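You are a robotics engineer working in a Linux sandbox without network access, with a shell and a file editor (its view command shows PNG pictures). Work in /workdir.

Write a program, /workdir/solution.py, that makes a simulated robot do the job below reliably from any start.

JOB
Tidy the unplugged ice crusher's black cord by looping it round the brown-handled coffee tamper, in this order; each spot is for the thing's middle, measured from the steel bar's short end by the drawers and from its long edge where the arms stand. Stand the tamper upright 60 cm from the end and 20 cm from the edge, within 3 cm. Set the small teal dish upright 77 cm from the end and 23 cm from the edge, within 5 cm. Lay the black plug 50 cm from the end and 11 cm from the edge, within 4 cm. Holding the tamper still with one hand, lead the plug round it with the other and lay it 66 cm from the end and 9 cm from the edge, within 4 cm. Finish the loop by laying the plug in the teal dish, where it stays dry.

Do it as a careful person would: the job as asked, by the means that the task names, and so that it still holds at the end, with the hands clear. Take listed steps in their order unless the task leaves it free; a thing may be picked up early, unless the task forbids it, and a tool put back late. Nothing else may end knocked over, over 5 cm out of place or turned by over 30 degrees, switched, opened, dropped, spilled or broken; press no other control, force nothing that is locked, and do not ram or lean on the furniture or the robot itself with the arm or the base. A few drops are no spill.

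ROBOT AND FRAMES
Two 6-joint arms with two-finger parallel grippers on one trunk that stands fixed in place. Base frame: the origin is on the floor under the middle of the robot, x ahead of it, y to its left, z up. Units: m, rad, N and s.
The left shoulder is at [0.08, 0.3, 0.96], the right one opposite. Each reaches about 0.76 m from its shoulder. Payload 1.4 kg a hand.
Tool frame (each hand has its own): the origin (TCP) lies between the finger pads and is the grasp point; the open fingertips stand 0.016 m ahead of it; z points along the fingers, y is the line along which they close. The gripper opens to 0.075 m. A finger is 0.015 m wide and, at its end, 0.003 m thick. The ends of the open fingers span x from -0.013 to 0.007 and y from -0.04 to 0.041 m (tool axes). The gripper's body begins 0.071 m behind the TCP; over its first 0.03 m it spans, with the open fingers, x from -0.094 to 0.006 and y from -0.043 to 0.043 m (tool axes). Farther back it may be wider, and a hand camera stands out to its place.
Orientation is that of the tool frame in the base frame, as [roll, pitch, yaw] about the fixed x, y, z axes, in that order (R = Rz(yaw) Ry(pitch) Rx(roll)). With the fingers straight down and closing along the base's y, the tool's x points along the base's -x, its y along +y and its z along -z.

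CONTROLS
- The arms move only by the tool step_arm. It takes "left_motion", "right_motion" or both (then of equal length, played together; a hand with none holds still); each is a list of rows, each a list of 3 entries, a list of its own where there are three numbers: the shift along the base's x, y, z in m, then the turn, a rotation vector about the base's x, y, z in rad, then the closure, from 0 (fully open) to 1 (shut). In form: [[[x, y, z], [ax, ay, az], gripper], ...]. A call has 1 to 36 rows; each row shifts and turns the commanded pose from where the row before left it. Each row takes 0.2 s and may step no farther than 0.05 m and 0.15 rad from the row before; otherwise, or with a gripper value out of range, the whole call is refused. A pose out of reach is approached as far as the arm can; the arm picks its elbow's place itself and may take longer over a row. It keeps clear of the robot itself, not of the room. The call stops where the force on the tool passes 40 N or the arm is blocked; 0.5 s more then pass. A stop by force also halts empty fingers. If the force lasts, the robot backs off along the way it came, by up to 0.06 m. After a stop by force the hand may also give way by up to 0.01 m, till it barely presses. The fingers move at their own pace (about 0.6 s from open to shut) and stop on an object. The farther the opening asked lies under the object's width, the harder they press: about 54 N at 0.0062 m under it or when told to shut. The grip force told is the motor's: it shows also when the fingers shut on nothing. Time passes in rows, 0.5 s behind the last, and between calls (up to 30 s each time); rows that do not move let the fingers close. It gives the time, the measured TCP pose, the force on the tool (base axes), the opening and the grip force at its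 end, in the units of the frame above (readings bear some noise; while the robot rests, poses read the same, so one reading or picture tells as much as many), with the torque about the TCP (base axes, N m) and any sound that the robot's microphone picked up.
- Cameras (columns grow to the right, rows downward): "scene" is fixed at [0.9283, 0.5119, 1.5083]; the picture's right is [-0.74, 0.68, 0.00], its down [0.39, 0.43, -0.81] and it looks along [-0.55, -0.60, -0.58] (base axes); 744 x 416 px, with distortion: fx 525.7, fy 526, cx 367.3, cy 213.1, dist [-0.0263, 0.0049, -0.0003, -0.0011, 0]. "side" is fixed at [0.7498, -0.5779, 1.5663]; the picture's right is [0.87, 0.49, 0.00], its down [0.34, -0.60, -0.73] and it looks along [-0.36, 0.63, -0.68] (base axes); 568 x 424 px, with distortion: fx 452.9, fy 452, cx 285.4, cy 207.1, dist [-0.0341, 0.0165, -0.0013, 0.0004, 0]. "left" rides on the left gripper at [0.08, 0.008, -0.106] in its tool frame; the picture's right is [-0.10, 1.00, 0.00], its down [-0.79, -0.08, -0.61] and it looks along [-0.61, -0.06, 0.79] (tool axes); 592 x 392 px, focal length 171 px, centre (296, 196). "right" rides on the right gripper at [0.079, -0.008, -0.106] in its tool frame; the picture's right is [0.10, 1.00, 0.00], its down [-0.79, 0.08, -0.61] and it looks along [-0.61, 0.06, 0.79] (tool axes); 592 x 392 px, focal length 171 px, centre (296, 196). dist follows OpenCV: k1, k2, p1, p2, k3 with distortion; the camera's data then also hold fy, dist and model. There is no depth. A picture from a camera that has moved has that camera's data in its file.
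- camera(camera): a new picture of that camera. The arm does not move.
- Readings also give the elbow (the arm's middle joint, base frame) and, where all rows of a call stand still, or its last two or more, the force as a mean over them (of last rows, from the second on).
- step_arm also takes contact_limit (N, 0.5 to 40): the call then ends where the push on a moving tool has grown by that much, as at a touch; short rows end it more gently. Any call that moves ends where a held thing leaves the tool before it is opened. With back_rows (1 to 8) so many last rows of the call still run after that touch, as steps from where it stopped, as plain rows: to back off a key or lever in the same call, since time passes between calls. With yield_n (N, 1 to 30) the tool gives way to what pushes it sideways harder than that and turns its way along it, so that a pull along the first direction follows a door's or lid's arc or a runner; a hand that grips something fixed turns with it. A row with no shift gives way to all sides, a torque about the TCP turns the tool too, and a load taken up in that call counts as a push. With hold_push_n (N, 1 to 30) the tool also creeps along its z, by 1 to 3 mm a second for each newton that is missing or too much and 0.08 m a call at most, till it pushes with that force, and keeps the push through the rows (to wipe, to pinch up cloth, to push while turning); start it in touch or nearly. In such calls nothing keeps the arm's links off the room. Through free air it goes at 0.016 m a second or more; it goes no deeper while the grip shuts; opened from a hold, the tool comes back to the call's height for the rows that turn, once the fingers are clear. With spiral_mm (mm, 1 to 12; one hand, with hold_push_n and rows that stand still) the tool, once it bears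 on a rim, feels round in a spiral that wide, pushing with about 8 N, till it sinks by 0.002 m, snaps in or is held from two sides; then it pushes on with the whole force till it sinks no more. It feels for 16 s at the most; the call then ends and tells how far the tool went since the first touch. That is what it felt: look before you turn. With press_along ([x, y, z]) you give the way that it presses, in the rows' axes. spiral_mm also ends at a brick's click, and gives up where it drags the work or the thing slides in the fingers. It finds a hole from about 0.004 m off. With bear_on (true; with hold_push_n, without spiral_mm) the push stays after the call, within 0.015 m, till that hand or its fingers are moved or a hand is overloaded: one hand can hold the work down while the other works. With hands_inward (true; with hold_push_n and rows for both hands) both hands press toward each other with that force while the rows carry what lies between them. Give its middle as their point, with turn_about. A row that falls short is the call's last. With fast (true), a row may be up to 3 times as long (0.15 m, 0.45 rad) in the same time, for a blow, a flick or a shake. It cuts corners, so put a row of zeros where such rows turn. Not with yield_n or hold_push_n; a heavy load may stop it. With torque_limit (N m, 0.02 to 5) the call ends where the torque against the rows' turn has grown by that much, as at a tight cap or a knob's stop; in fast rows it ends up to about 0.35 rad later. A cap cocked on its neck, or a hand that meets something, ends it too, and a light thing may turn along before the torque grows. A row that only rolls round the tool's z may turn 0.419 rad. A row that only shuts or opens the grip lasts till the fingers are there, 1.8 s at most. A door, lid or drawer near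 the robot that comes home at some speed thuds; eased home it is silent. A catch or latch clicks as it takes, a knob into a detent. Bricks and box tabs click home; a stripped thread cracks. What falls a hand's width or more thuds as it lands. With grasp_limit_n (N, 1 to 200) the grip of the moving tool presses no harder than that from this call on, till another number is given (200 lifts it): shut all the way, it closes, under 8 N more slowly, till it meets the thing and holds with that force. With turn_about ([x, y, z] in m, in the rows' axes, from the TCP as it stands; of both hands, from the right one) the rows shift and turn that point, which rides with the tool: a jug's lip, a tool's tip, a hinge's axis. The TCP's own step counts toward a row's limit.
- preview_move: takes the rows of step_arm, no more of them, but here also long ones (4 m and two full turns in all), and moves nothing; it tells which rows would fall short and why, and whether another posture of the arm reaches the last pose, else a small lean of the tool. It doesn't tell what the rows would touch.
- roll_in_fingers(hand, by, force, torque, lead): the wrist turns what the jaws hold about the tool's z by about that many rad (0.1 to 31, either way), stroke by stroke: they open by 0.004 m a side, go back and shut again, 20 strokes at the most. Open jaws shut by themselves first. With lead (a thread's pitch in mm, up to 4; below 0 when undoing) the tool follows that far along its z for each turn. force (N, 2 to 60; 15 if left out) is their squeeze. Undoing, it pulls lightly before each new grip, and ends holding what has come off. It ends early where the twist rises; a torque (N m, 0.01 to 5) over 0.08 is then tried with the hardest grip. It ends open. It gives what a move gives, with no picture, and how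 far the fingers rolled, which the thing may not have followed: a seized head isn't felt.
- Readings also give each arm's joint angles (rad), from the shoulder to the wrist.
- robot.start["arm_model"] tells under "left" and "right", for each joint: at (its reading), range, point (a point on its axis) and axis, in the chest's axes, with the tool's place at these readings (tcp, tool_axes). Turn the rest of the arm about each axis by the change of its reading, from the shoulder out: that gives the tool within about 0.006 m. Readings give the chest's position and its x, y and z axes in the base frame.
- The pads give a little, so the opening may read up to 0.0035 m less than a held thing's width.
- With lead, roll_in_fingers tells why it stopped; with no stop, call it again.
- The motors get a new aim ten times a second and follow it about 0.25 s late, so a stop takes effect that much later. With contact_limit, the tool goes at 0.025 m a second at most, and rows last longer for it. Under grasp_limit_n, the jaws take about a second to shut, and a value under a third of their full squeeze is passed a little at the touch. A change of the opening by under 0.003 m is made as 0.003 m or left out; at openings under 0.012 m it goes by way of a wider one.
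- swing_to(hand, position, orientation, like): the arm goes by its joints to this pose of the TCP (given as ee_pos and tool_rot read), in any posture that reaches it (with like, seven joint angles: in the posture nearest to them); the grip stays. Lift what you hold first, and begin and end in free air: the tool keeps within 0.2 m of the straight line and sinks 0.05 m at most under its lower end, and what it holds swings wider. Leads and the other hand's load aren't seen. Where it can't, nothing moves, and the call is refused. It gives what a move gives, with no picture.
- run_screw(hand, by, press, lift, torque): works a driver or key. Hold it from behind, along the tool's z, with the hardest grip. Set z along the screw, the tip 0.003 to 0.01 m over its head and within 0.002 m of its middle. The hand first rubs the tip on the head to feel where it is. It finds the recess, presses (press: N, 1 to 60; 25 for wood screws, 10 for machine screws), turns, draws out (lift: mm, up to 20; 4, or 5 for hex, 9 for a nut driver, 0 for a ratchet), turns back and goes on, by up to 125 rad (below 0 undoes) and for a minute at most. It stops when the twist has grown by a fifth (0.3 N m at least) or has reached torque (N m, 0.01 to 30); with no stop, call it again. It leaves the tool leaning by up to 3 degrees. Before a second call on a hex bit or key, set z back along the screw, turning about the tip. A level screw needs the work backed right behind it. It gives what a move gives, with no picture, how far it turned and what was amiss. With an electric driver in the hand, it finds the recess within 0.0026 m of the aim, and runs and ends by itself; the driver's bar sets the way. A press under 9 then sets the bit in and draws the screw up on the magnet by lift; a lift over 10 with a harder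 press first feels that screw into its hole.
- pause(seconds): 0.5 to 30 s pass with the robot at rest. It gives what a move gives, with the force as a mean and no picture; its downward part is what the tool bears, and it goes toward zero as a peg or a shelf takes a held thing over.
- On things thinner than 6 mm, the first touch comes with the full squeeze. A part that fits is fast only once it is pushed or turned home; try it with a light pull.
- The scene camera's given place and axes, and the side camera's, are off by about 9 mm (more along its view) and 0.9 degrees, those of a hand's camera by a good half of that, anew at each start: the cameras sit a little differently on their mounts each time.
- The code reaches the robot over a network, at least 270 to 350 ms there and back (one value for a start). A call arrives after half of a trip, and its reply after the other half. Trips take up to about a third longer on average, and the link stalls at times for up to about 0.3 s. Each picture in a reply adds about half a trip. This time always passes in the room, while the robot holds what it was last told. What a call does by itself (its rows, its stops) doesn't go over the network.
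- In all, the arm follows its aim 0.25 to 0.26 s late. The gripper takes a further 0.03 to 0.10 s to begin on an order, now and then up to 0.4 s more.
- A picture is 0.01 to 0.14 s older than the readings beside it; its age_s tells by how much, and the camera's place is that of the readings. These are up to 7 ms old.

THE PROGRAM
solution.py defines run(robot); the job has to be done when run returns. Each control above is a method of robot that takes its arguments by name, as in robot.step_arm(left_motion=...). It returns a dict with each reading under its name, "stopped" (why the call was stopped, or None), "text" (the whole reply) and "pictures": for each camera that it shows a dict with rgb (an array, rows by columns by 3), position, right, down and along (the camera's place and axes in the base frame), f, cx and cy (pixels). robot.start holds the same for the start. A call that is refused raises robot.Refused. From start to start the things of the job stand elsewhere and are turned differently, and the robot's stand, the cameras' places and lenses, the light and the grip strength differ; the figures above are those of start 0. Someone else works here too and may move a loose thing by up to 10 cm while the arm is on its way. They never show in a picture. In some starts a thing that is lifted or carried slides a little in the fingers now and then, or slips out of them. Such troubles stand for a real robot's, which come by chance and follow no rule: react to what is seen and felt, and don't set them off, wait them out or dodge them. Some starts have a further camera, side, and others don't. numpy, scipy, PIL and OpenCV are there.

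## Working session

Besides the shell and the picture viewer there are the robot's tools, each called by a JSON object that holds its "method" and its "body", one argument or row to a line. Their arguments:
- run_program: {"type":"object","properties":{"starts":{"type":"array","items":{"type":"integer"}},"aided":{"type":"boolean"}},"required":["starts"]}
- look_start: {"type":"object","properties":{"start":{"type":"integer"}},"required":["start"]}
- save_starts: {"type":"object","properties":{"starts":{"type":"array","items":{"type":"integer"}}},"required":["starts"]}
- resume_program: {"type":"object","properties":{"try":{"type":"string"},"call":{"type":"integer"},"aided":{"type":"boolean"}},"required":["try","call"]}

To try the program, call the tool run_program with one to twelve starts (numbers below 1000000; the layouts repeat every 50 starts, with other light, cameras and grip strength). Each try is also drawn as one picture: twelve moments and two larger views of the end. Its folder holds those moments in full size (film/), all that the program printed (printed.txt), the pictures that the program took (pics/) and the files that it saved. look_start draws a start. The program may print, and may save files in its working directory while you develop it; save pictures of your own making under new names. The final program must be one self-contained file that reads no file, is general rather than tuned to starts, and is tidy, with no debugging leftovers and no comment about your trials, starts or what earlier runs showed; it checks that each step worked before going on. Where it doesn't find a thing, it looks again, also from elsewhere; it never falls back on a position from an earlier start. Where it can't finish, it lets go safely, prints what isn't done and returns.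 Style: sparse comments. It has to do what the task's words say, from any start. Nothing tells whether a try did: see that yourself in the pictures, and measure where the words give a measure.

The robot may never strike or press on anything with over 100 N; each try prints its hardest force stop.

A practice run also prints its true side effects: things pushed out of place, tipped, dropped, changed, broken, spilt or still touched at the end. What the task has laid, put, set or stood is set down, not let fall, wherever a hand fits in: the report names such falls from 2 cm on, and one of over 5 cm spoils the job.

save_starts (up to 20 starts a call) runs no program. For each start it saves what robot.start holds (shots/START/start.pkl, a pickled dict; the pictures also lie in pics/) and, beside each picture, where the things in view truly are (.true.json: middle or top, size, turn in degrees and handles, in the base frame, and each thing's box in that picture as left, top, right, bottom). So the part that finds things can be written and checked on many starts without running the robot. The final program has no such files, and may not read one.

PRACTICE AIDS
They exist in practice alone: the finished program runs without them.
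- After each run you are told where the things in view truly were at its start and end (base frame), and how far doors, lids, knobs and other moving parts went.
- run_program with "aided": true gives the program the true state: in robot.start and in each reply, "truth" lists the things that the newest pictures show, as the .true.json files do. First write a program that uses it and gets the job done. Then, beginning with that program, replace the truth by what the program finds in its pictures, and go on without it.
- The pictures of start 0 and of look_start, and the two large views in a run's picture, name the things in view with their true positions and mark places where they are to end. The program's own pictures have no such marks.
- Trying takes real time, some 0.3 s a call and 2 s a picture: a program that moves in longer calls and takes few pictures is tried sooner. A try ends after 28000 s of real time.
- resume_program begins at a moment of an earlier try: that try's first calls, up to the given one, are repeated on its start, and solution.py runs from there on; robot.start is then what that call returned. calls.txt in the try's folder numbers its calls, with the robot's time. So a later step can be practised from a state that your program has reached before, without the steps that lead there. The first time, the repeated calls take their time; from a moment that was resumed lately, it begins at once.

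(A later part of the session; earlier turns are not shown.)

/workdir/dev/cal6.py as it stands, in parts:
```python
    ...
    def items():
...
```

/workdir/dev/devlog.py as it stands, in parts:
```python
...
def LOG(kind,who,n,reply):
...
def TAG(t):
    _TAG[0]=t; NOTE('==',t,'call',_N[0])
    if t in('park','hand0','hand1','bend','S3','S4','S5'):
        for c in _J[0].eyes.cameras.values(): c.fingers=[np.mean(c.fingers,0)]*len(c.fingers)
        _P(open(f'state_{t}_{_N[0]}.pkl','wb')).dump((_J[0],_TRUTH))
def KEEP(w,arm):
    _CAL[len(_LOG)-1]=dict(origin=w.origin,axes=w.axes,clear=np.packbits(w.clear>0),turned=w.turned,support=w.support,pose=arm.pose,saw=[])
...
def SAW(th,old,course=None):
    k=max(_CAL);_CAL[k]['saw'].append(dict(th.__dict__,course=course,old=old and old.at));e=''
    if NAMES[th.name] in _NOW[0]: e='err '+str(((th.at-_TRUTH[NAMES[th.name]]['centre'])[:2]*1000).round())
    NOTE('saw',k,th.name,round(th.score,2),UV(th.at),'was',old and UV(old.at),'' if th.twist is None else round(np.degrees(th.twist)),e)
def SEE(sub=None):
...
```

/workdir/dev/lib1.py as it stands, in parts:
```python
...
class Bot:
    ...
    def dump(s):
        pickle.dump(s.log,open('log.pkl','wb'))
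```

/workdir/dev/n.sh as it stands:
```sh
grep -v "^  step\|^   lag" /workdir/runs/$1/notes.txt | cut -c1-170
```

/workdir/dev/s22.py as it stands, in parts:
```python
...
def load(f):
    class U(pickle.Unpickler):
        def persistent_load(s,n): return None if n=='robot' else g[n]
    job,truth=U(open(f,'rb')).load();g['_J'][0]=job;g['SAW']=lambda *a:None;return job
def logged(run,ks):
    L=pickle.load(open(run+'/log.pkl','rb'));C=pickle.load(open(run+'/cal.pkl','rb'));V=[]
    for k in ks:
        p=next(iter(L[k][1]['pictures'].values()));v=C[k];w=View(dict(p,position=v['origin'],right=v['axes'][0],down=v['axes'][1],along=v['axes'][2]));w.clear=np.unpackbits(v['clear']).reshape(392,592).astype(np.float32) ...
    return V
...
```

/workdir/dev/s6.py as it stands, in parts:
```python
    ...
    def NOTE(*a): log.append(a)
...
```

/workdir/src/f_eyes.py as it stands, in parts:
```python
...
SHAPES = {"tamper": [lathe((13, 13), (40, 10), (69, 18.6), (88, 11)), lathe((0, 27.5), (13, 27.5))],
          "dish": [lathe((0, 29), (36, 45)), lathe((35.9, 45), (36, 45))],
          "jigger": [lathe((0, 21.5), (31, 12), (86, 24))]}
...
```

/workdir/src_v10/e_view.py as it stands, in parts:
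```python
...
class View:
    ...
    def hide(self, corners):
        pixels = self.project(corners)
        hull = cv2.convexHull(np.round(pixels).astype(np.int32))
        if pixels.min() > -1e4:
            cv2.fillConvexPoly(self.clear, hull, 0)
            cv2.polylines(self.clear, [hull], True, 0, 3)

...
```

```bash
cd /workdir && cat > final.sh <<'EOF'
cat src/a_head.py src/b_world.py src/c_arm.py src/d_plan.py src/e_view.py src/f_eyes.py src/g_job.py | grep -v '#DEV$' > ${1:-solution.py}
EOF
sh final.sh /tmp/final.py && python3 - <<'EOF'
import ast,re,builtins
s=open('/tmp/final.py').read();t=ast.parse(s)
print(len(s.splitlines()),'lines; longest',max(map(len,s.splitlines())))
print([l for l in s.splitlines() if re.search(r'DEV|NOTE\(|SEE\(|TAG\(|SAW\(|LOG\(|KEEP\(|_TRUTH|_J\b|open\(|print\(',l)])
names=[n.id for n in ast.walk(t) if isinstance(n,ast.Name) and isinstance(n.ctx,ast.Load)]+[n.attr for n in ast.walk(t) if isinstance(n,ast.Attribute) and isinstance(n.ctx,ast.Load)]
defs=[n.name for n in ast.walk(t) if isinstance(n,(ast.FunctionDef,ast.ClassDef))]
stores=[n.id for n in ast.walk(t) if isinstance(n,ast.Name) and isinstance(n.ctx,ast.Store)]+[n.attr for n in ast.walk(t) if isinstance(n,ast.Attribute) and isinstance(n.ctx,ast.Store)]
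imps=[a.asname or a.name for n in ast.walk(t) if isinstance(n,(ast.Import,ast.ImportFrom)) for a in n.names]
print('unused',sorted({d for d in defs+stores+imps if d not in names}))
args=[a.arg for n in ast.walk(t) if isinstance(n,ast.arguments) for a in n.args+n.kwonlyargs+[x for x in (n.vararg,n.kwarg) if x]]
loads={n.id for n in ast.walk(t) if isinstance(n,ast.Name) and isinstance(n.ctx,ast.Load)}
print('undefined',loads-set(defs+stores+imps+args+dir(builtins)))
for f in ast.walk(t):
    if isinstance(f,ast.FunctionDef):
        L={n.id for n in ast.walk(f) if isinstance(n,ast.Name) and isinstance(n.ctx,ast.Load)}
        u=[a.arg for a in f.args.args if a.arg not in L and a.arg!='self']+[n.id for n in ast.walk(f) if isinstance(n,ast.Name) and isinstance(n.ctx,ast.Store) and n.id not in L and n.id!='_']
        if u: print(f.name,u)
EOF
```

```text
1970 lines; longest 141
['        print("Not done: the plug lies in the dish, but the cord does not stay low round the tamper")', '                print("Stopped:", trouble)', '    print("Not done:", "; ".join(STEPS[job.done:]))']
unused ['_', '__init__', '__post_init__']
undefined {'trouble'}
press_bight ['stopped']
planner ['chosen']
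```

{"method": "run_program", "body": {
  "starts": [303,346,355,362,351,358],
  "aided": true
}}

```text
start 303: the program ran to its end; ended at 580 s after 311 calls; force stops 0; side effects: none; picture: runs/053_start303/film.png
truly, at the start (base frame, m): coffee tamper middle [0.522, 0.104, 0.944], turned -60.0 degrees; steel bar top top [0.78, 0.5, 0.9], turned -90.0 degrees; olive dish middle [0.646, 0.31, 0.918], turned 173.0 degrees; ice crusher plug middle [0.616, -0.18, 0.919], turned 54.0 degrees; copper jigger middle [0.5, -0.35, 0.943], turned 90.0 degrees; spoon drawer middle [0.623, -0.35, 0.722], slid to 0.0 (shut 0.0, open 0.46); juice carton middle [0.515, 0.288, 0.596], turned -92.0 degrees; ice crusher cord middle [0.646, -0.174, 0.93]; juice carton middle [0.512, 0.378, 0.596], turned -89.0 degrees; juice carton middle [0.512, 0.171, 0.596], turned -93.0 degrees; juice cupboard door middle [0.41, 0.189, 0.474], turned to 0.0 degrees (shut 0.0, open 105.0)
truly, at the end (base frame, m): coffee tamper middle [0.616, -0.047, 0.944], turned -56.0 degrees; steel bar top top [0.78, 0.5, 0.9], turned -90.0 degrees; olive dish middle [0.635, 0.142, 0.918], turned -175.0 degrees; ice crusher plug middle [0.638, 0.132, 0.926], turned -4.0 degrees; copper jigger middle [0.5, -0.35, 0.943], turned 90.0 degrees
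truly, parts that move: spoon drawer slides from 0 (shut) to 460 (open) mm: 0 at the start, 0 to 0 on the way, 0 at the end; juice cupboard door turns from 0 (shut) to 105 (open) degrees: 0 at the start, 0 to 0 on the way, 0 at the end; ice crusher hopper drawer slides from 0 (shut) to 170 (open) mm: 0 at the start, 0 to 0 on the way, 0 at the end; ice crusher switch turns from 0 (shut) to 44 (open) degrees: -0 at the start, -0 to -0 on the way, -0 at the end; napkin drawer slides from 0 (shut) to 460 (open) mm: 0 at the start, 0 to 0 on the way, 0 at the end
start [208 461] th 325 true [211 463  19]
hand0 [151 485] th 246 true [153 491  19]
hand1 [ 90 702] th 114 true [ 93 705  19]
hand2 [ 60 758] th -5 true [ 62 760  19]
bend [ 78 577] th -60 true [ 83 578  18]
arch [209 606] 44
loop right 17 42 245 27
S3 [118 490] th -36 true [122 493  18]
S4 [ 85 663] th -66 true [ 84 666  18]
S5 [229 786] th -126 true [233 775  26] tamper [211 596] dish [230 785]

start 346: the program ran to its end; ended at 873 s after 410 calls; force stops 0; side effects: none; picture: runs/053_start346/film.png
truly, at the start (base frame, m): coffee tamper middle [0.457, -0.013, 0.944], turned -147.0 degrees; steel bar top top [0.78, 0.5, 0.9], turned -90.0 degrees; olive dish middle [0.465, 0.239, 0.918], turned 66.0 degrees; ice crusher plug middle [0.617, -0.135, 0.921], turned 73.0 degrees; copper jigger middle [0.5, -0.35, 0.943], turned 90.0 degrees; spoon drawer middle [0.623, -0.35, 0.722], slid to 0.0 (shut 0.0, open 0.46); juice carton middle [0.515, 0.288, 0.596], turned -92.0 degrees; juice carton middle [0.512, 0.378, 0.596], turned -89.0 degrees; juice carton middle [0.512, 0.171, 0.596], turned -93.0 degrees; ice crusher cord middle [0.657, -0.147, 0.952]; juice cupboard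 door middle [0.41, 0.189, 0.474], turned to 0.0 degrees (shut 0.0, open 105.0)
truly, at the end (base frame, m): coffee tamper middle [0.608, -0.041, 0.944], turned -139.0 degrees; steel bar top top [0.78, 0.5, 0.9], turned -90.0 degrees; olive dish middle [0.631, 0.144, 0.918], turned 79.0 degrees; ice crusher plug middle [0.608, 0.081, 0.921], turned 124.0 degrees; copper jigger middle [0.5, -0.35, 0.943], turned 90.0 degrees; ice crusher cord middle [0.585, -0.041, 0.939]; lid middle [0.515, 0.288, 0.711], turned -92.0 degrees
truly, parts that move: spoon drawer slides from 0 (shut) to 460 (open) mm: 0 at the start, 0 to 0 on the way, 0 at the end; juice cupboard door turns from 0 (shut) to 105 (open) degrees: 0 at the start, 0 to 0 on the way, 0 at the end; ice crusher hopper drawer slides from 0 (shut) to 170 (open) mm: 0 at the start, 0 to 0 on the way, 0 at the end; ice crusher switch turns from 0 (shut) to 44 (open) degrees: -0 at the start, -0 to -0 on the way, -0 at the end
start [212 508] th 343 true [212 508  21]
hand0 [177 490] th 300 true [176 492  16]
hand1 [ 93 508] th 124 true [ 92 513  20]
hand2 [ 70 556] th 3 true [ 70 558  20]
Stopped: the plug is not to be seen where it can be taken
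start [ 89 679] th -116 true [ 86 685  22]
bend [ 92 568] th -96 true [ 96 573  21]
arch [208 616] 96
arch [179 597] 84
loop right 38 47 -118 39
S3 [102 502] th -53 true [107 499  26]
S4 [ 86 669] th -105 true [ 84 674  21]
S5 true [203 724  21] tamper [203 602] dish [226 787]

start 355: the program ran to its end; ended at 560 s after 303 calls; force stops 0; side effects: none; picture: runs/053_start355/film.png
truly, at the start (base frame, m): coffee tamper middle [0.507, 0.002, 0.944], turned -143.0 degrees; steel bar top top [0.78, 0.45, 0.9], turned -90.0 degrees; olive dish middle [0.657, 0.281, 0.918], turned 51.0 degrees; ice crusher plug middle [0.652, -0.191, 0.919], turned 9.0 degrees; copper jigger middle [0.5, -0.4, 0.943], turned 90.0 degrees; teaspoon middle [0.492, -0.275, 0.692], turned -78.0 degrees; ice crusher cord middle [0.63, -0.201, 0.923]; fork middle [0.504, -0.513, 0.696], turned -108.0 degrees; juice carton middle [0.512, 0.328, 0.596], turned -89.0 degrees; spoon drawer middle [0.623, -0.4, 0.722], slid to 0.0 (shut 0.0, open 0.46); juice carton middle [0.515, 0.238, 0.596], turned -92.0 degrees; juice carton middle [0.512, 0.121, 0.596], turned -93.0 degrees; bar spoon middle [0.661, -0.37, 0.689], turned -97.0 degrees; ice maker flap middle [0.391, 0.665, 0.671], turned to -0.0 degrees (shut 0.0, open 95.0)
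truly, at the end (base frame, m): coffee tamper middle [0.609, -0.091, 0.944], turned -144.0 degrees; steel bar top top [0.78, 0.45, 0.9], turned -90.0 degrees; olive dish middle [0.634, 0.092, 0.918], turned 43.0 degrees; ice crusher plug middle [0.633, 0.093, 0.926], turned -121.0 degrees; copper jigger middle [0.5, -0.4, 0.943], turned 90.0 degrees; ice crusher cord middle [0.631, -0.084, 0.951]; lid middle [0.512, 0.328, 0.711], turned -89.0 degrees
truly, parts that move: spoon drawer slides from 0 (shut) to 460 (open) mm: 0 at the start, 0 to 0 on the way, 0 at the end; ice maker flap turns from 0 (shut) to 95 (open) degrees: -0 at the start, -0 to -0 on the way, -0 at the end; ice crusher hopper drawer slides from 0 (shut) to 170 (open) mm: 0 at the start, 0 to 0 on the way, 0 at the end
start [247 496] th 277 true [247 502  19]
hand0 [186 489] th 223 true [184 495  19]
hand1 [ 59 733] th 0 true [ 58 747  19]
bend [ 78 618] th -75 true [ 77 626  18]
carry d pose is now the measured one
arch [232 603] 94
S3 [106 493] th -54 true [103 499  18]
S4 [103 667] th -93 true [ 99 670  18]
S5 [231 785] th -112 true [228 786  26] tamper [204 602] dish [229 785]

start 362: the program ran to its end; ended at 553 s after 265 calls; force stops 0; side effects: none; picture: runs/053_start362/film.png
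truly, at the start (base frame, m): coffee tamper middle [0.49, -0.011, 0.944], turned -141.0 degrees; steel bar top top [0.78, 0.45, 0.9], turned -90.0 degrees; olive dish middle [0.618, 0.172, 0.918], turned -47.0 degrees; ice crusher plug middle [0.659, -0.305, 0.919], turned 83.0 degrees; copper jigger middle [0.5, -0.4, 0.943], turned 90.0 degrees; teaspoon middle [0.492, -0.275, 0.692], turned -78.0 degrees; juice carton middle [0.512, 0.328, 0.596], turned -89.0 degrees; spoon drawer middle [0.623, -0.4, 0.722], slid to 0.0 (shut 0.0, open 0.46); juice carton middle [0.515, 0.238, 0.596], turned -92.0 degrees; ice crusher cord middle [0.703, -0.234, 0.953]; ice maker flap middle [0.391, 0.665, 0.671], turned to -0.0 degrees (shut 0.0, open 95.0)
truly, at the end (base frame, m): coffee tamper middle [0.607, -0.083, 0.944], turned -141.0 degrees; steel bar top top [0.78, 0.45, 0.9], turned -90.0 degrees; olive dish middle [0.638, 0.082, 0.918], turned -63.0 degrees; ice crusher plug middle [0.644, 0.074, 0.928], turned -50.0 degrees; copper jigger middle [0.5, -0.4, 0.943], turned 90.0 degrees; ice crusher cord middle [0.624, -0.048, 0.982]
truly, parts that move: spoon drawer slides from 0 (shut) to 460 (open) mm: 0 at the start, 0 to 0 on the way, 0 at the end; ice maker flap turns from 0 (shut) to 95 (open) degrees: -0 at the start, -0 to -0 on the way, -0 at the end; ice crusher hopper drawer slides from 0 (shut) to 170 (open) mm: 0 at the start, 0 to 0 on the way, 0 at the end; napkin drawer slides from 0 (shut) to 460 (open) mm: 0 at the start, 0 to 0 on the way, 0 at the end
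start [342 352] th 62 true [254 388  19]
hand0 [ 90 735] th -120 true [ 91 746  21]
bend [ 81 573] th -86 true [ 84 580  20]
arch [216 628] 142
S3 [120 491] th -59 true [118 499  19]
S4 [110 657] th -101 true [111 663  20]
S5 [231 772] th -136 true [239 767  28] tamper [202 610] dish [233 775]

start 351: the program ran to its end; ended at 511 s after 262 calls; force stops 0; side effects: none; picture: runs/053_start351/film.png
truly, at the start (base frame, m): coffee tamper middle [0.417, 0.108, 0.944], turned 78.0 degrees; steel bar top top [0.68, 0.4, 0.9], turned -90.0 degrees; olive dish middle [0.589, 0.13, 0.918], turned -64.0 degrees; ice crusher plug middle [0.471, -0.355, 0.92], turned -54.0 degrees; copper jigger middle [0.4, -0.45, 0.943], turned 90.0 degrees; lid middle [0.412, 0.278, 0.711], turned -89.0 degrees; ice crusher cord middle [0.474, -0.269, 0.91]; fork middle [0.404, -0.563, 0.696], turned -108.0 degrees; teaspoon middle [0.392, -0.325, 0.692], turned -78.0 degrees; lid middle [0.412, 0.071, 0.711], turned -93.0 degrees; spoon drawer middle [0.523, -0.45, 0.722], slid to 0.0 (shut 0.0, open 0.46)
truly, at the end (base frame, m): coffee tamper middle [0.511, -0.148, 0.944], turned 77.0 degrees; steel bar top top [0.68, 0.4, 0.9], turned -90.0 degrees; olive dish middle [0.532, 0.03, 0.918], turned -70.0 degrees; ice crusher plug middle [0.531, 0.035, 0.926], turned -126.0 degrees; copper jigger middle [0.4, -0.45, 0.943], turned 90.0 degrees; ice crusher cord middle [0.517, -0.147, 0.916]; teaspoon middle [0.392, -0.325, 0.692], turned -78.0 degrees; ice crusher middle [0.745, -0.15, 1.06], turned 90.0 degrees; spoon drawer middle [0.523, -0.45, 0.722], slid to 0.0 (shut 0.0, open 0.46)
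truly, parts that move: spoon drawer slides from 0 (shut) to 460 (open) mm: 0 at the start, 0 to 0 on the way, 0 at the end; ice crusher hopper drawer slides from 0 (shut) to 170 (open) mm: 0 at the start, 0 to 0 on the way, 0 at the end; napkin drawer slides from 0 (shut) to 460 (open) mm: 0 at the start, 0 to 0 on the way, 0 at the end
start [164 389] th 216 true [166 388  20]
hand0 [ 42 782] th -25 true [ 41 780  19]
bend [ 76 598] th -93 true [ 80 598  23]
arch [216 603] 36
loop right 8 45 246 16
S3 [114 491] th -64 true [115 489  23]
S4 [ 82 660] th -85 true [ 79 658  22]
S5 [223 777] th -111 true [226 778  26] tamper [206 595] dish [227 773]

start 358: the program ran to its end; ended at 487 s after 271 calls; force stops 0; side effects: none; picture: runs/053_start358/film.png
truly, at the start (base frame, m): coffee tamper middle [0.479, -0.011, 0.944], turned -62.0 degrees; steel bar top top [0.78, 0.5, 0.9], turned -90.0 degrees; olive dish middle [0.538, 0.213, 0.918], turned 11.0 degrees; ice crusher plug middle [0.61, -0.111, 0.92], turned -136.0 degrees; copper jigger middle [0.5, -0.35, 0.943], turned 90.0 degrees; fork middle [0.504, -0.463, 0.696], turned -108.0 degrees; juice carton middle [0.515, 0.288, 0.596], turned -92.0 degrees; spoon drawer middle [0.623, -0.35, 0.722], slid to 0.0 (shut 0.0, open 0.46); juice carton middle [0.512, 0.378, 0.596], turned -89.0 degrees; juice carton middle [0.512, 0.171, 0.596], turned -93.0 degrees; bar spoon middle [0.661, -0.32, 0.689], turned -97.0 degrees; ice crusher cord middle [0.627, -0.017, 0.912]; juice cupboard door middle [0.41, 0.189, 0.474], turned to 0.0 degrees (shut 0.0, open 105.0)
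truly, at the end (base frame, m): coffee tamper middle [0.603, -0.038, 0.944], turned -62.0 degrees; steel bar top top [0.78, 0.5, 0.9], turned -90.0 degrees; olive dish middle [0.619, 0.132, 0.918], turned 7.0 degrees; ice crusher plug middle [0.616, 0.133, 0.927], turned -124.0 degrees; copper jigger middle [0.5, -0.35, 0.943], turned 90.0 degrees; lid middle [0.515, 0.288, 0.711], turned -92.0 degrees; ice crusher cord middle [0.613, -0.047, 0.943]
truly, parts that move: spoon drawer slides from 0 (shut) to 460 (open) mm: 0 at the start, 0 to 0 on the way, 0 at the end; juice cupboard door turns from 0 (shut) to 105 (open) degrees: 0 at the start, 0 to 0 on the way, 0 at the end; ice crusher hopper drawer slides from 0 (shut) to 170 (open) mm: 0 at the start, 0 to 0 on the way, 0 at the end; napkin drawer slides from 0 (shut) to 460 (open) mm: 0 at the start, 0 to 0 on the way, 0 at the end
start [219 539] th 133 true [205 532  20]
hand0 [ 67 726] th 47 true [ 59 732  20]
bend [ 85 604] th -82 true [ 78 612  18]
missed dish 0.0
arch [216 592] 64
loop right 3 46 246 43
S3 [118 490] th -65 true [112 501  18]
S4 [100 666] th -96 true [ 92 672  18]
S5 [226 771] th -113 true [211 776  27] tamper [198 605] dish [214 775]
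```

```bash
cd /workdir && sh dev/n.sh 053_start346 | awk '/== S5/{p=1} p' | head -70; echo ------; sh dev/n.sh 053_start362 | awk '/== S5/{p=1} p' | head -40; cat dev/sc.py | head -30
```

```text
== S5 call 352
twists [-105. -105. -105. -115. -115.] lean [ 0.  0.  0. 12.  8.] 0.583
plan plug left 0.583 tilt 20.0 y [ 0.929 -0.179  0.325]
saw 96 plug 0.35 [ 84 672] was [ 86 669] -105 err [2. 4.]
saw 99 tamper 0.51 [207 601] was [204 596]  err [5. 5.]
saw 99 dish 0.41 [267 791] was [227 777]  err [1. 6.]
saw 100 dish 0.53 [266 786] was [267 791]  err [-0.  1.]
saw 101 plug 0.28 [286 769] was None -115 err [81. 45.]
rim 0.292 inside 0.377 support 0.48
saw 102 plug 0.22 [215 770] was None -96 err [10. 46.]
rim 0.501 inside 0.554 support 0.487
S5 [237 774] th -115 true [207 730  21] tamper [203 602] dish [268 791]
plan dish left 0.023 tilt 27.0 y [-0.891  0.    -0.454]
saw 104 dish 0.39 [271 790] was [266 786]  err [4. 5.]
saw 107 dish 0.4 [229 783] was [223 778]  err [4. 2.]
saw 108 tamper 0.5 [204 599] was [207 601]  err [2. 3.]
saw 108 dish 0.37 [221 784] was [229 783]  err [-3.  3.]
saw 109 plug 0.27 [247 765] was None -116 err [46. 47.]
rim 0.742 inside 0.335 support 0.507
S5 true [203 724  21] tamper [203 602] dish [226 787]
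loop support 0.343
saw 113 dish 0.37 [221 784] was None  err [-3.  3.]
------
== S5 call 224
twists [-101. -101. -101. -111. -111.] lean [0. 0. 0. 0. 0.] 3.513
plan plug left 3.513 tilt 56.0 y [0.419 0.838 0.349]
saw 60 plug 0.32 [107 657] was [110 657] -126 err [-2. -1.]
saw 63 tamper 0.42 [199 601] was [201 604]  err [-1. -4.]
saw 63 dish 0.4 [231 766] was [227 775]  err [-0. -4.]
saw 64 plug 0.28 [238 761] was None -113 err [ 1. -1.]
rim 0.429 inside 0.965 support 0.133
S5 [231 772] th -136 true [239 767  28] tamper [202 610] dish [233 775]
loop support 0.283
saw 68 dish 0.4 [231 766] was None  err [-0. -4.]
loop support 0.055
saw 71 dish 0.4 [231 766] was None  err [-0. -4.]
# sc.py RUN[:tagfilter]... : enlarged crops round the cord from the scene pictures (and steep hand views with H=1)
from pp import *
ims=[];S=int(os.environ.get('S',210))
for a in sys.argv[1:]:
    run,_,flt=a.partition(':');run=glob.glob(f'/workdir/runs/*{run}')[-1]
    L=pickle.load(open(run+'/log.pkl','rb'));C=pickle.load(open(run+'/cal.pkl','rb'));c=None
    for k,e in enumerate(L):
        for t in e[1].get('truth') or []:
            if t['name']=='steel bar top': c=np.array([t['top'][0]-.375,t['top'][1]-1.143,TOP])
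    if c is None: c=np.array(json.load(open(run+'/origin.json'))+[TOP])
    for k,e in enumerate(L):
        if k==0 or flt and not any(e[0].startswith(f) or f==str(k) for f in flt.split(',')): continue
        cam,p=next(iter(e[1]['pictures'].items()))
        if cam=='scene' and not os.environ.get('H'):
            q=proj(p,c+[.18,.56,.03])[0];r=.27*p['f']/np.linalg.norm(c+[.18,.56,.03]-p['position'])
            im=cv2.warpAffine(p['rgb'],np.array([[S/r/2,0,S/2-q[0]*S/r/2],[0,S/r/2,S*.42-q[1]*S/r/2]]),(S,int(S*.84)),flags=cv2.INTER_CUBIC)
        elif cam!='scene' and os.environ.get('H') and k in C and (C[k]['origin'][2]>1.12 or str(k) in flt.split(',')):
            v=C[k];w=View(dict(p,position=v['origin'],right=v['axes'][0],down=v['axes'][1],along=v['axes'][2]))
            P=c+grid(np.linspace(.38,-.04,int(S*.76)),np.linspace(.85,.3,S),[.01]);im=View.sample(p['rgb'],w.project(P).reshape(-1,S,2))
        else: continue
        im=(255*(im/255.)**.7).astype(np.uint8);cv2.putText(im,f"{k} {e[0]}",(2,11),0,.4,(255,255,0),1);ims.append(im)
save('/workdir/view/m.png',tile(ims,1280//S))
```

```bash
cd /workdir && S=320 python3 dev/sc.py "053_start346:S5" "053_start362:S4,S5" && ls runs/053_start362/film | tail -4
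```

```text
08_384s.png
09_425s.png
10_520s.png
11_553s.png
```

View /workdir/view/m.png

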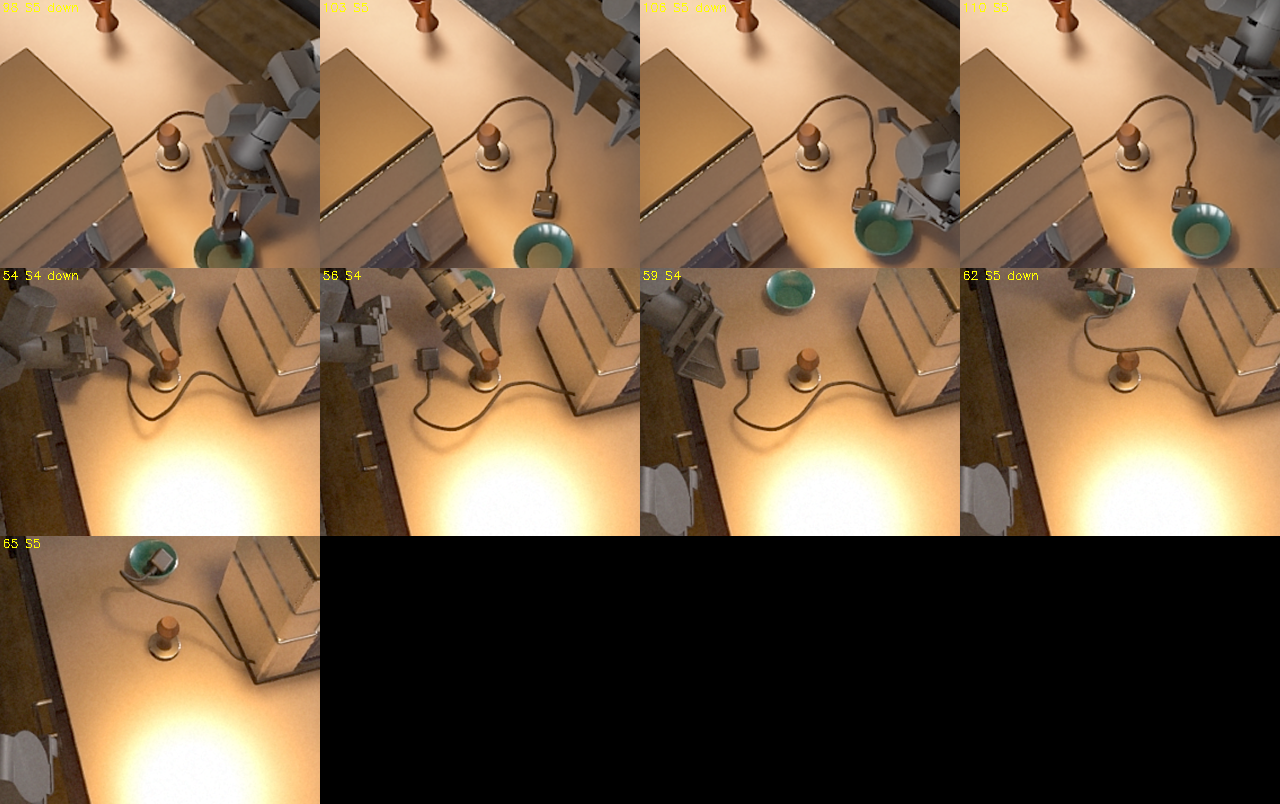

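```bash
cd /workdir && cat dev/s22.py | head -30; cat dev/zc.py; for r in runs/0[45]*; do if grep -q "^rim" $r/notes.txt 2>/dev/null; then awk -v r=${r#runs/} '/^rim/{s=$2" "$4" "$6; p[n++]=s} /^S5 .*true|^S5 true/{for(i=0;i<n;i++) printf "%s| ",p[i]; if(n) print r, substr($0,index($0,"true")); n=0}' $r/notes.txt; fi; done | cut -c1-130 | tail -90
```

```text
import sys,os,pickle,types,time
os.chdir('/tmp');g={'__name__':'sol'};exec(open('/workdir/solution.py').read(),g);globals().update({k:v for k,v in g.items() if not k.startswith('__')})
def load(f):
    class U(pickle.Unpickler):
        def persistent_load(s,n): return None if n=='robot' else g[n]
    job,truth=U(open(f,'rb')).load();g['_J'][0]=job;g['SAW']=lambda *a:None;return job
def logged(run,ks):
    L=pickle.load(open(run+'/log.pkl','rb'));C=pickle.load(open(run+'/cal.pkl','rb'));V=[]
    for k in ks:
        p=next(iter(L[k][1]['pictures'].values()));v=C[k];w=View(dict(p,position=v['origin'],right=v['axes'][0],down=v['axes'][1],along=v['axes'][2]));w.clear=np.unpackbits(v['clear']).reshape(392,592).astype(np.float32);V.append(w)
    return V
if __name__=='__main__':
    run='/workdir/runs/036_start233';job=load(run+'/state_S5_151.pkl');V=logged(run,(39,40))
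    print(job.eyes.on_rim(V),job.things['plug']);print(job.eyes.follow_cord(V,.13),job.things['plug'].at,job.things['plug'].score)
    way=[((0.15,0.75),0.045,-90,0.2),(job.world.measures(job.things["dish"].at),0.045,-115,1.5)]
    m=job.leading(job.left,way,way[1:],floor=DISH_FLOOR+.008,into=("dish",))(job.things['plug']);print(m.cost,m.p.round(3),m.R[0].round(2))
# zc.py RUN:tags ... : hand views re-aimed at the plug, upright
from pp import *
ims=[];S=int(os.environ.get('S',256));R=float(os.environ.get('R',.16));N=int(os.environ.get('N',99))
for a in sys.argv[1:]:
    run,_,flt=a.partition(':');run=os.path.basename(glob.glob(f'/workdir/runs/*{run}')[-1]);n=0
    L=pickle.load(open(f'/workdir/runs/{run}/log.pkl','rb'));C=pickle.load(open(f'/workdir/runs/{run}/cal.pkl','rb'));at=None
    ks=[k for p in flt.split(',') if p[:1].isdigit() for k in range(int(p.split('-')[0]),int(p.split('-')[-1])+1)]
    for k,e in enumerate(L):
        t=[t for t in e[1].get('truth') or [] if t['name']=='ice crusher plug']
        s=[s for s in C.get(k,{}).get('saw',[]) if s['name']=='plug' and s['score']>.3]
        at=np.array(t[0]['centre']) if t else s[-1]['at']+.02*UP if s else at
        if k not in C or at is None or not(k in ks or e[0] in flt.split(',')): continue
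        n+=1
        if n>N: break
        p=next(iter(e[1]['pictures'].values()));v=C[k];w=View(dict(p,position=v['origin'],right=v['axes'][0],down=v['axes'][1],along=v['axes'][2]))
        d=np.linalg.norm(at-w.origin);ray=(at-w.origin)/d;side=unit(np.cross(ray,unit(UP+[.7,0,0])));dn=np.cross(ray,side);r=min(R,.7*d)
        g=grid(np.linspace(-r*.75,r*.75,S*3//4),np.linspace(-r,r,S));q=w.project(at+g@np.array([dn,side])).reshape(-1,S,2).astype(np.float32)
        im=(255*(cv2.remap(p['rgb'],q,None,cv2.INTER_CUBIC)/255.)**.7).astype(np.uint8)
        if not os.environ.get('BARE'):
          for s in v['saw']:
            if s['course'] is not None:
                c=s['course']-w.origin;c=c*(d/(c@ray))[:,None]
                for x,y in zip(c@side,c@dn): cv2.circle(im,(int(S/2+x/r*S/2),int(S*3/8+y/r*S/2)),1,(255,0,255),-1)
        cv2.putText(im,f"{run[9:]} {k} {e[0]}",(2,11),0,.4,(255,255,0),1);ims.append(im)
save('/workdir/view/m.png',tile(ims,1280//S))
0.25 0.362 0.186| 0.339 0.341 0.307| 040_start239 true [ 75 626  21] tamper [203 599] dish [227 779]
0.806 1.195 0.423| 040_start239 true [225 772  25] tamper [203 599] dish [229 777]
0.892 1.061 0.261| 040_start240 true [228 775  27] tamper [207 598] dish [229 784]
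0.798 1.352 0.317| 040_start241 true [221 774  26] tamper [197 590] dish [226 772]
0.903 1.36 0.528| 040_start243 true [224 784  32] tamper [198 611] dish [228 794]
0.576 1.469 0.143| 040_start244 true [221 785  26] tamper [205 597] dish [226 780]
0.218 0.318 0.199| 0.321 0.319 0.235| 041_start242 true [139 635  21] tamper [210 604] dish [228 784]
0.886 1.332 0.472| 041_start242 true [229 772  26] tamper [210 604] dish [227 781]
0.84 1.433 0.407| 041_start247 true [229 789  26] tamper [206 598] dish [231 788]
0.854 1.342 0.416| 041_start248 true [215 768  25] tamper [202 593] dish [218 771]
0.87 1.421 0.354| 041_start249 true [224 759  24] tamper [206 584] dish [230 757]
0.579 1.334 0.353| 041_start250 true [238 764  24] tamper [207 600] dish [245 765]
0.898 1.462 0.327| 041_start260 true [224 785  26] tamper [203 596] dish [225 784]
0.913 1.595 0.423| 041_start263 true [223 793  26] tamper [211 597] dish [229 785]
0.3 1.372 0.364| 041_start267 true [237 773  34] tamper [200 591] dish [228 774]
0.896 1.289 0.248| 042_start253 true [225 754  36] tamper [199 589] dish [220 758]
0.485 1.185 0.136| 042_start254 true [226 773  28] tamper [203 595] dish [222 779]
0.76 1.463 0.327| 042_start255 true [212 785  27] tamper [200 599] dish [213 784]
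0.799 0.954 0.39| 042_start262 true [234 767  41] tamper [202 612] dish [228 783]
0.643 1.219 0.425| 042_start266 true [214 770  29] tamper [202 600] dish [225 774]
0.531 1.224 0.379| 042_start266 true [214 770  29] tamper [202 600] dish [225 774]
0.69 1.435 0.31| 042_start277 true [133 753  25] tamper [193 599] dish [131 748]
0.876 1.308 0.298| 042_start277 true [236 753  26] tamper [193 599] dish [231 762]
0.614 1.245 0.334| 042_start279 true [230 788  26] tamper [203 599] dish [229 796]
0.858 0.893 0.471| 042_start283 true [232 773  25] tamper [197 600] dish [228 781]
0.745 1.255 0.338| 043_start254 true [230 776  35] tamper [204 601] dish [221 776]
0.815 1.158 0.306| 043_start262 true [231 787  27] tamper [205 610] dish [230 786]
0.907 1.146 0.44| 043_start266 true [225 771  37] tamper [192 602] dish [219 776]
0.889 1.173 0.328| 043_start266 true [225 771  37] tamper [192 602] dish [219 776]
0.769 1.246 0.342| 043_start279 true [225 774  27] tamper [200 602] dish [220 785]
0.899 0.736 0.371| 044_start279 true [226 759  34] tamper [202 599] dish [228 777]
0.851 1.003 0.395| 045_start279 true [236 780  28] tamper [202 598] dish [227 784]
0.489 1.248 0.318| 046_start279 true [225 789  26] tamper [203 599] dish [224 797]
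0.756 0.793 0.316| 047_start262 true [233 783  28] tamper [203 607] dish [225 789]
0.456 0.835 0.216| 047_start262 true [233 783  28] tamper [203 607] dish [225 789]
0.361 0.872 0.182| 047_start262 true [233 783  28] tamper [203 607] dish [225 789]
0.568 0.88 0.323| 047_start266 true [222 762  27] tamper [201 588] dish [221 768]
0.606 0.842 0.313| 047_start266 true [222 762  27] tamper [201 588] dish [221 768]
0.564 0.792 0.296| 047_start266 true [222 762  27] tamper [201 588] dish [221 768]
0.717 1.296 0.272| 047_start279 true [214 786  27] tamper [201 598] dish [215 784]
0.825 1.379 0.383| 047_start281 true [221 781  27] tamper [208 599] dish [223 781]
0.478 0.825 0.302| 048_start262 true [233 783  28] tamper [203 607] dish [225 789]
0.875 0.957 0.235| 048_start262 true [230 778  37] tamper [203 607] dish [229 793]
0.674 1.203 0.425| 048_start262 true [187 752  28] tamper [204 607] dish [200 757]
0.513 0.869 0.242| 048_start262 true [227 776  27] tamper [204 607] dish [231 781]
0.857 1.083 0.388| 048_start262 true [232 784  27] tamper [204 607] dish [225 776]
0.484 0.795 0.242| 050_start262 true [233 783  28] tamper [203 607] dish [225 789]
0.407 1.285 0.356| 050_start262 true [217 774  26] tamper [203 607] dish [213 766]
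0.579 0.837 0.332| 051_start266 true [222 762  27] tamper [201 588] dish [221 768]
0.903 1.064 0.287| 051_start266 true [206 758  33] tamper [201 588] dish [218 757]
0.905 1.235 0.447| 052_start255 true [222 776  27] tamper [196 604] dish [215 785]
0.668 1.303 0.475| 052_start304 true [224 778  25] tamper [206 599] dish [226 778]
0.734 1.451 0.444| 052_start304 true [202 747  26] tamper [206 599] dish [208 746]
0.742 1.262 0.424| 052_start304 true [229 771  26] tamper [206 599] dish [228 770]
0.53 1.318 0.371| 052_start304 true [219 769  26] tamper [206 599] dish [223 764]
0.657 1.377 0.435| 052_start304 true [224 776  25] tamper [206 599] dish [223 764]
0.903 1.272 0.228| 052_start305 true [230 778  35] tamper [199 601] dish [227 782]
0.82 1.235 0.41| 052_start305 true [224 769  33] tamper [199 601] dish [221 772]
0.881 1.28 0.495| 052_start305 true [222 763  32] tamper [198 601] dish [218 766]
0.754 1.123 0.514| 052_start305 true [166 682  35] tamper [198 601] dish [169 684]
0.67 1.327 0.429| 052_start305 true [239 782  35] tamper [198 601] dish [230 780]
0.317 0.925 0.339| 052_start312 true [235 772  27] tamper [200 605] dish [235 780]
0.331 1.342 0.157| 052_start312 true [224 770  24] tamper [200 605] dish [224 761]
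0.85 0.964 0.496| 052_start327 true [218 765  34] tamper [198 603] dish [223 776]
0.457 1.28 0.176| 052_start329 true [227 787  25] tamper [204 601] dish [228 795]
0.819 1.036 0.382| 052_start329 true [226 788  27] tamper [204 601] dish [229 792]
0.813 1.115 0.424| 052_start329 true [225 785  27] tamper [204 601] dish [229 789]
0.768 1.15 0.374| 052_start329 true [225 785  27] tamper [204 601] dish [229 789]
0.854 1.284 0.421| 052_start346 true [242 781  34] tamper [202 603] dish [232 789]
0.778 1.276 0.387| 053_start303 true [233 775  26] tamper [211 596] dish [230 785]
0.292 0.377 0.48| 0.501 0.554 0.487| 053_start346 true [207 730  21] tamper [203 602] dish [268 791]
0.742 0.335 0.507| 053_start346 true [203 724  21] tamper [203 602] dish [226 787]
0.898 1.474 0.492| 053_start351 true [226 778  26] tamper [206 595] dish [227 773]
0.739 1.302 0.229| 053_start355 true [228 786  26] tamper [204 602] dish [229 785]
0.879 1.44 0.347| 053_start358 true [211 776  27] tamper [198 605] dish [214 775]
0.429 0.965 0.133| 053_start362 true [239 767  28] tamper [202 610] dish [233 775]
```

```bash
cd /workdir && for r in runs/0[23]*; do if grep -q "^rim" $r/notes.txt 2>/dev/null; then awk -v r=${r#runs/} '/^rim/{s=$2" "$4" "$6; p[n++]=s} /^S5 .*true|^S5 true/{for(i=0;i<n;i++) printf "%s| ",p[i]; if(n) print r, substr($0,index($0,"true")); n=0}' $r/notes.txt; fi; done | awk '$2<0.9' | cut -c1-130; grep -h "loop support" runs/0[45]*/notes.txt | awk '{printf "%s ",$3}'; S=420 R=.24 python3 dev/zc.py 053_start362:66-71
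```

```text
0.25 0.319 0.29| 0.25 0.299 0.233| 037_start233 true [ 46 531  20] tamper [203 603] dish [229 786]
0.399 0.397 0.396 0.369 0.367 0.415 0.393 0.439 0.411 0.45 0.401 0.393 0.39 0.35 0.334 0.376 0.333 0.215 0.448 0.394 0.395 0.297 0.496 0.321 0.418 0.312 0.363 0.312 0.366 0.256 0.334 0.396 0.312 0.282 0.484 0.367 0.331 0.333 0.344 0.417 0.578 0.343 0.584 0.277 0.301 0.407 0.283 0.055 
```

View /workdir/view/m.png

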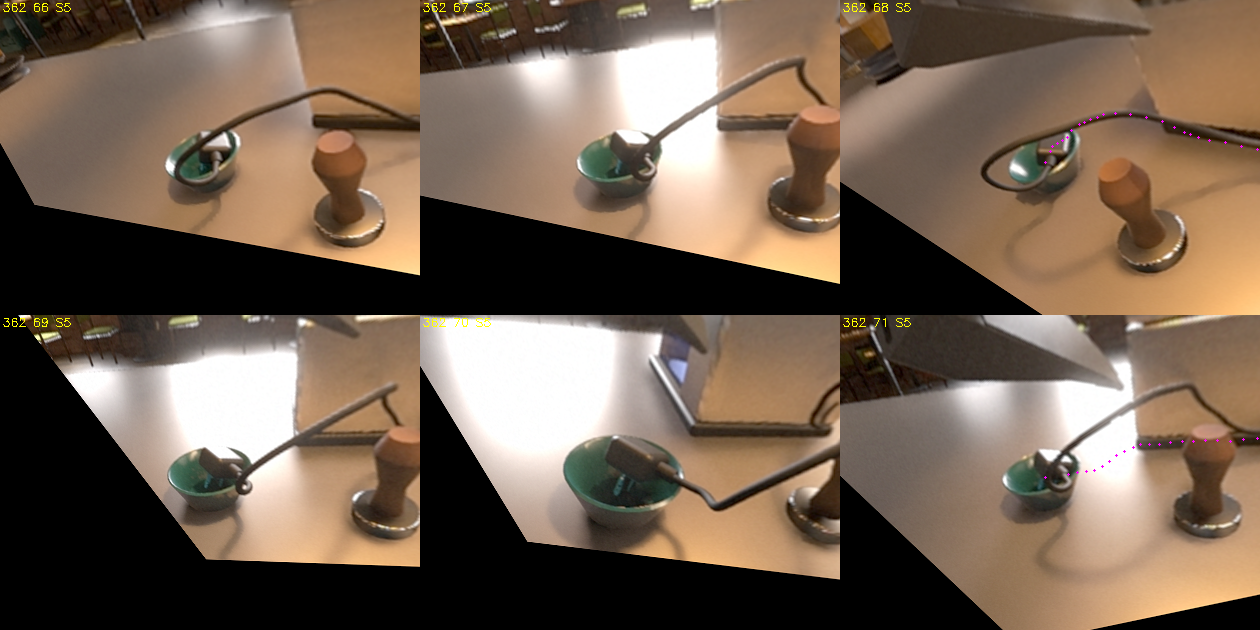

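```bash
cd /workdir && cat > dev/s38.py <<'EOF'
# loop traces on logged views
import sys;sys.path.insert(0,'/workdir/dev')
from s22 import *
import glob
def cases():
    out=[]
    for run in sorted(glob.glob('/workdir/runs/04[7-9]*')+glob.glob('/workdir/runs/05*')):
        if not os.path.exists(run+'/cal.pkl'): continue
        C=pickle.load(open(run+'/cal.pkl','rb'));L=pickle.load(open(run+'/log.pkl','rb'))
        for k,v in C.items():
            for s in v['saw']:
                if s['name']=='dish' and s['course'] is not None:
                    tam=[t for kk in sorted(C) if kk<=k for t in C[kk]['saw'] if t['name']=='tamper' and t['score']>.25]
                    tr=[t for e in L[k-3:k+2] for t in e[1].get('truth') or [] if t['name']=='ice crusher cord']
                    if tam: out.append(dict(run=run,k=k,dish=s['at'],tamper=tam[-1]['at'],course=s['course'],true=np.array(tr[-1]['centre']) if tr else None))
    return out
def masked(c):
    V=logged(c['run'],range(c['k']-2,c['k']+1))
    for v in V:
        for n in('dish','tamper'):
            for part in sum(SHAPES[n],[]): v.hide(part+c[n])
    return V
if __name__=='__main__':
    cs=cases();print(len(cs))
    for c in cs:
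        c['views']=masked(c)
        st=sorted(glob.glob(c['run']+'/state_*'))
        if not st:
            n=c['run'].split('start')[1];st=sorted(glob.glob(f'/workdir/runs/*start{n}/state_S5*'))
        try: c['anchor']=load(st[-1]).world.anchor
        except Exception as e: print(c['run'],e);c['anchor']=c['course'][0]
        c['views']=[dict(v.__dict__) for v in c['views']]
        for v in c['views']:
            for k in list(v):
                if k in('edges','rgb'): del v[k]
    print(list(cs[0]['views'][0]))
    pickle.dump(cs,open('/workdir/dev/loops.pkl','wb'))
EOF
OMP_NUM_THREADS=1 python3 dev/s38.py; ls -la dev/loops.pkl; sed -n 1,75p src/e_view.py
```

```text
48
['origin', 'f', 'axes', 'centre', 'shade', 'clear']
-rw-r--r-- 1 agent agent 534781314 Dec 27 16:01 dev/loops.pkl


# ---------------------------------------------------------------- pictures

# One open finger in tool axes: its straight edges, and the corners of its bulk and of the gripper's body.
FINGER_EDGES = np.array([[(6, 37.5, 14), (12, 37.5, -40)], [(-9.5, 37.5, 8), (-39.5, 37.5, -35)],
                         [(6, 41, 14), (9, 43.4, -15)], [(9, 43.4, -15), (12, 50.3, -40)]]) / 1000
FINGER = np.array([(7, 37, 17), (-9, 37, 17), (7, 42, 17), (15, 37, -58), (-58, 37, -58), (15, 58, -58)]) / 1000
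BODY = np.array([(x, y * side, z) for x, y, z in ((15, 58, -55), (30, 35, -105), (-58, 40, -62)) for side in (1, -1)]) / 1000
MIRROR = np.array([1, -1, 1])


def doubled(normals):
    x, y = np.moveaxis(unit(normals), -1, 0)
    return np.stack([x * x - y * y, 2 * x * y], -1)


def edge_field(image):
    """Edges by their doubled angle and by their way uphill, each as strong as the strongest near it."""
    dx, dy = cv2.Sobel(image, -1, 1, 0) / 8, cv2.Sobel(image, -1, 0, 1) / 8
    xx, yy, xy = (dx * dx).mean(2), (dy * dy).mean(2), (dx * dy).mean(2)
    scale = (cv2.dilate(xx + yy, np.ones((5, 5))) + 0.022 ** 2)[..., None]
    uphill = np.dstack([dx.mean(2), dy.mean(2)])
    return np.dstack([xx - yy, 2 * xy, uphill * np.linalg.norm(uphill, axis=2, keepdims=True)]) / scale


class View:
    def __init__(self, picture):
        self.origin, self.f = np.array(picture["position"], float), picture["f"]
        self.axes = np.array([picture[key] for key in ("right", "down", "along")], float)
        self.centre = np.array([picture["cx"], picture["cy"]], float)
        self.rgb = picture["rgb"]
        self.shade = np.log(cv2.GaussianBlur(self.rgb.astype(np.float32), (0, 0), 0.8) + 20)
        self.clear = np.ones(self.rgb.shape[:2], np.float32)
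        self.edges = edge_field(self.shade - 0.9 * cv2.GaussianBlur(self.shade, (0, 0), 3))

    def blurred(self, pixels):
        return cv2.GaussianBlur(self.edges * self.clear[..., None], (0, 0), pixels)

    def scale(self, at):
        """Pixels to the metre at a place."""
        return self.f / max((at - self.origin) @ self.axes[2], 0.05)

    def project(self, points):
        local = (points - self.origin) @ self.axes.T
        return np.where(local[..., 2:] > 0.02, self.centre + self.f * local[..., :2] / np.maximum(local[..., 2:], 0.02), -1e4)

    def rays(self, pixels):
        return unit((pixels - self.centre) / self.f @ self.axes[:2] + self.axes[2])

    @staticmethod
    def sample(image, pixels):
        flat = pixels.reshape(-1, 2).astype(np.float32)
        rows = np.resize(flat, (len(flat) // 1024 + 1, 1024, 2))
        values = cv2.remap(image, rows, None, cv2.INTER_LINEAR).reshape((-1,) + image.shape[2:])
        return values[:len(flat)].reshape(pixels.shape[:-1] + image.shape[2:])

    def straightness(self, points, edges):
        """How well rows of points along straight lines lie on edges of the picture, and how clear each point is."""
        pixels = self.project(points)
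        along = doubled(np.gradient(pixels, axis=-2))
        return -(self.sample(edges, pixels)[..., :2] * along).sum(-1), self.sample(self.clear, pixels)

    def hide(self, corners):
        pixels = self.project(corners)
        hull = cv2.convexHull(np.round(pixels).astype(np.int32))
        if pixels.min() > -1e4:
            cv2.fillConvexPoly(self.clear, hull, 0)
            cv2.polylines(self.clear, [hull], True, 0, 3)

    def squaring(self, spread):
        """The turn of the camera that sets the room's straight lines along the base's axes, and how many agree."""
        grey = 255 * ((cv2.cvtColor(self.rgb, cv2.COLOR_RGB2GRAY) + 4.0) / 259) ** 0.6
        ends = cv2.createLineSegmentDetector().detect(grey.astype(np.uint8))[0].reshape(-1, 2, 2)
        lengths = np.linalg.norm(ends[:, 0] - ends[:, 1], axis=1)
```

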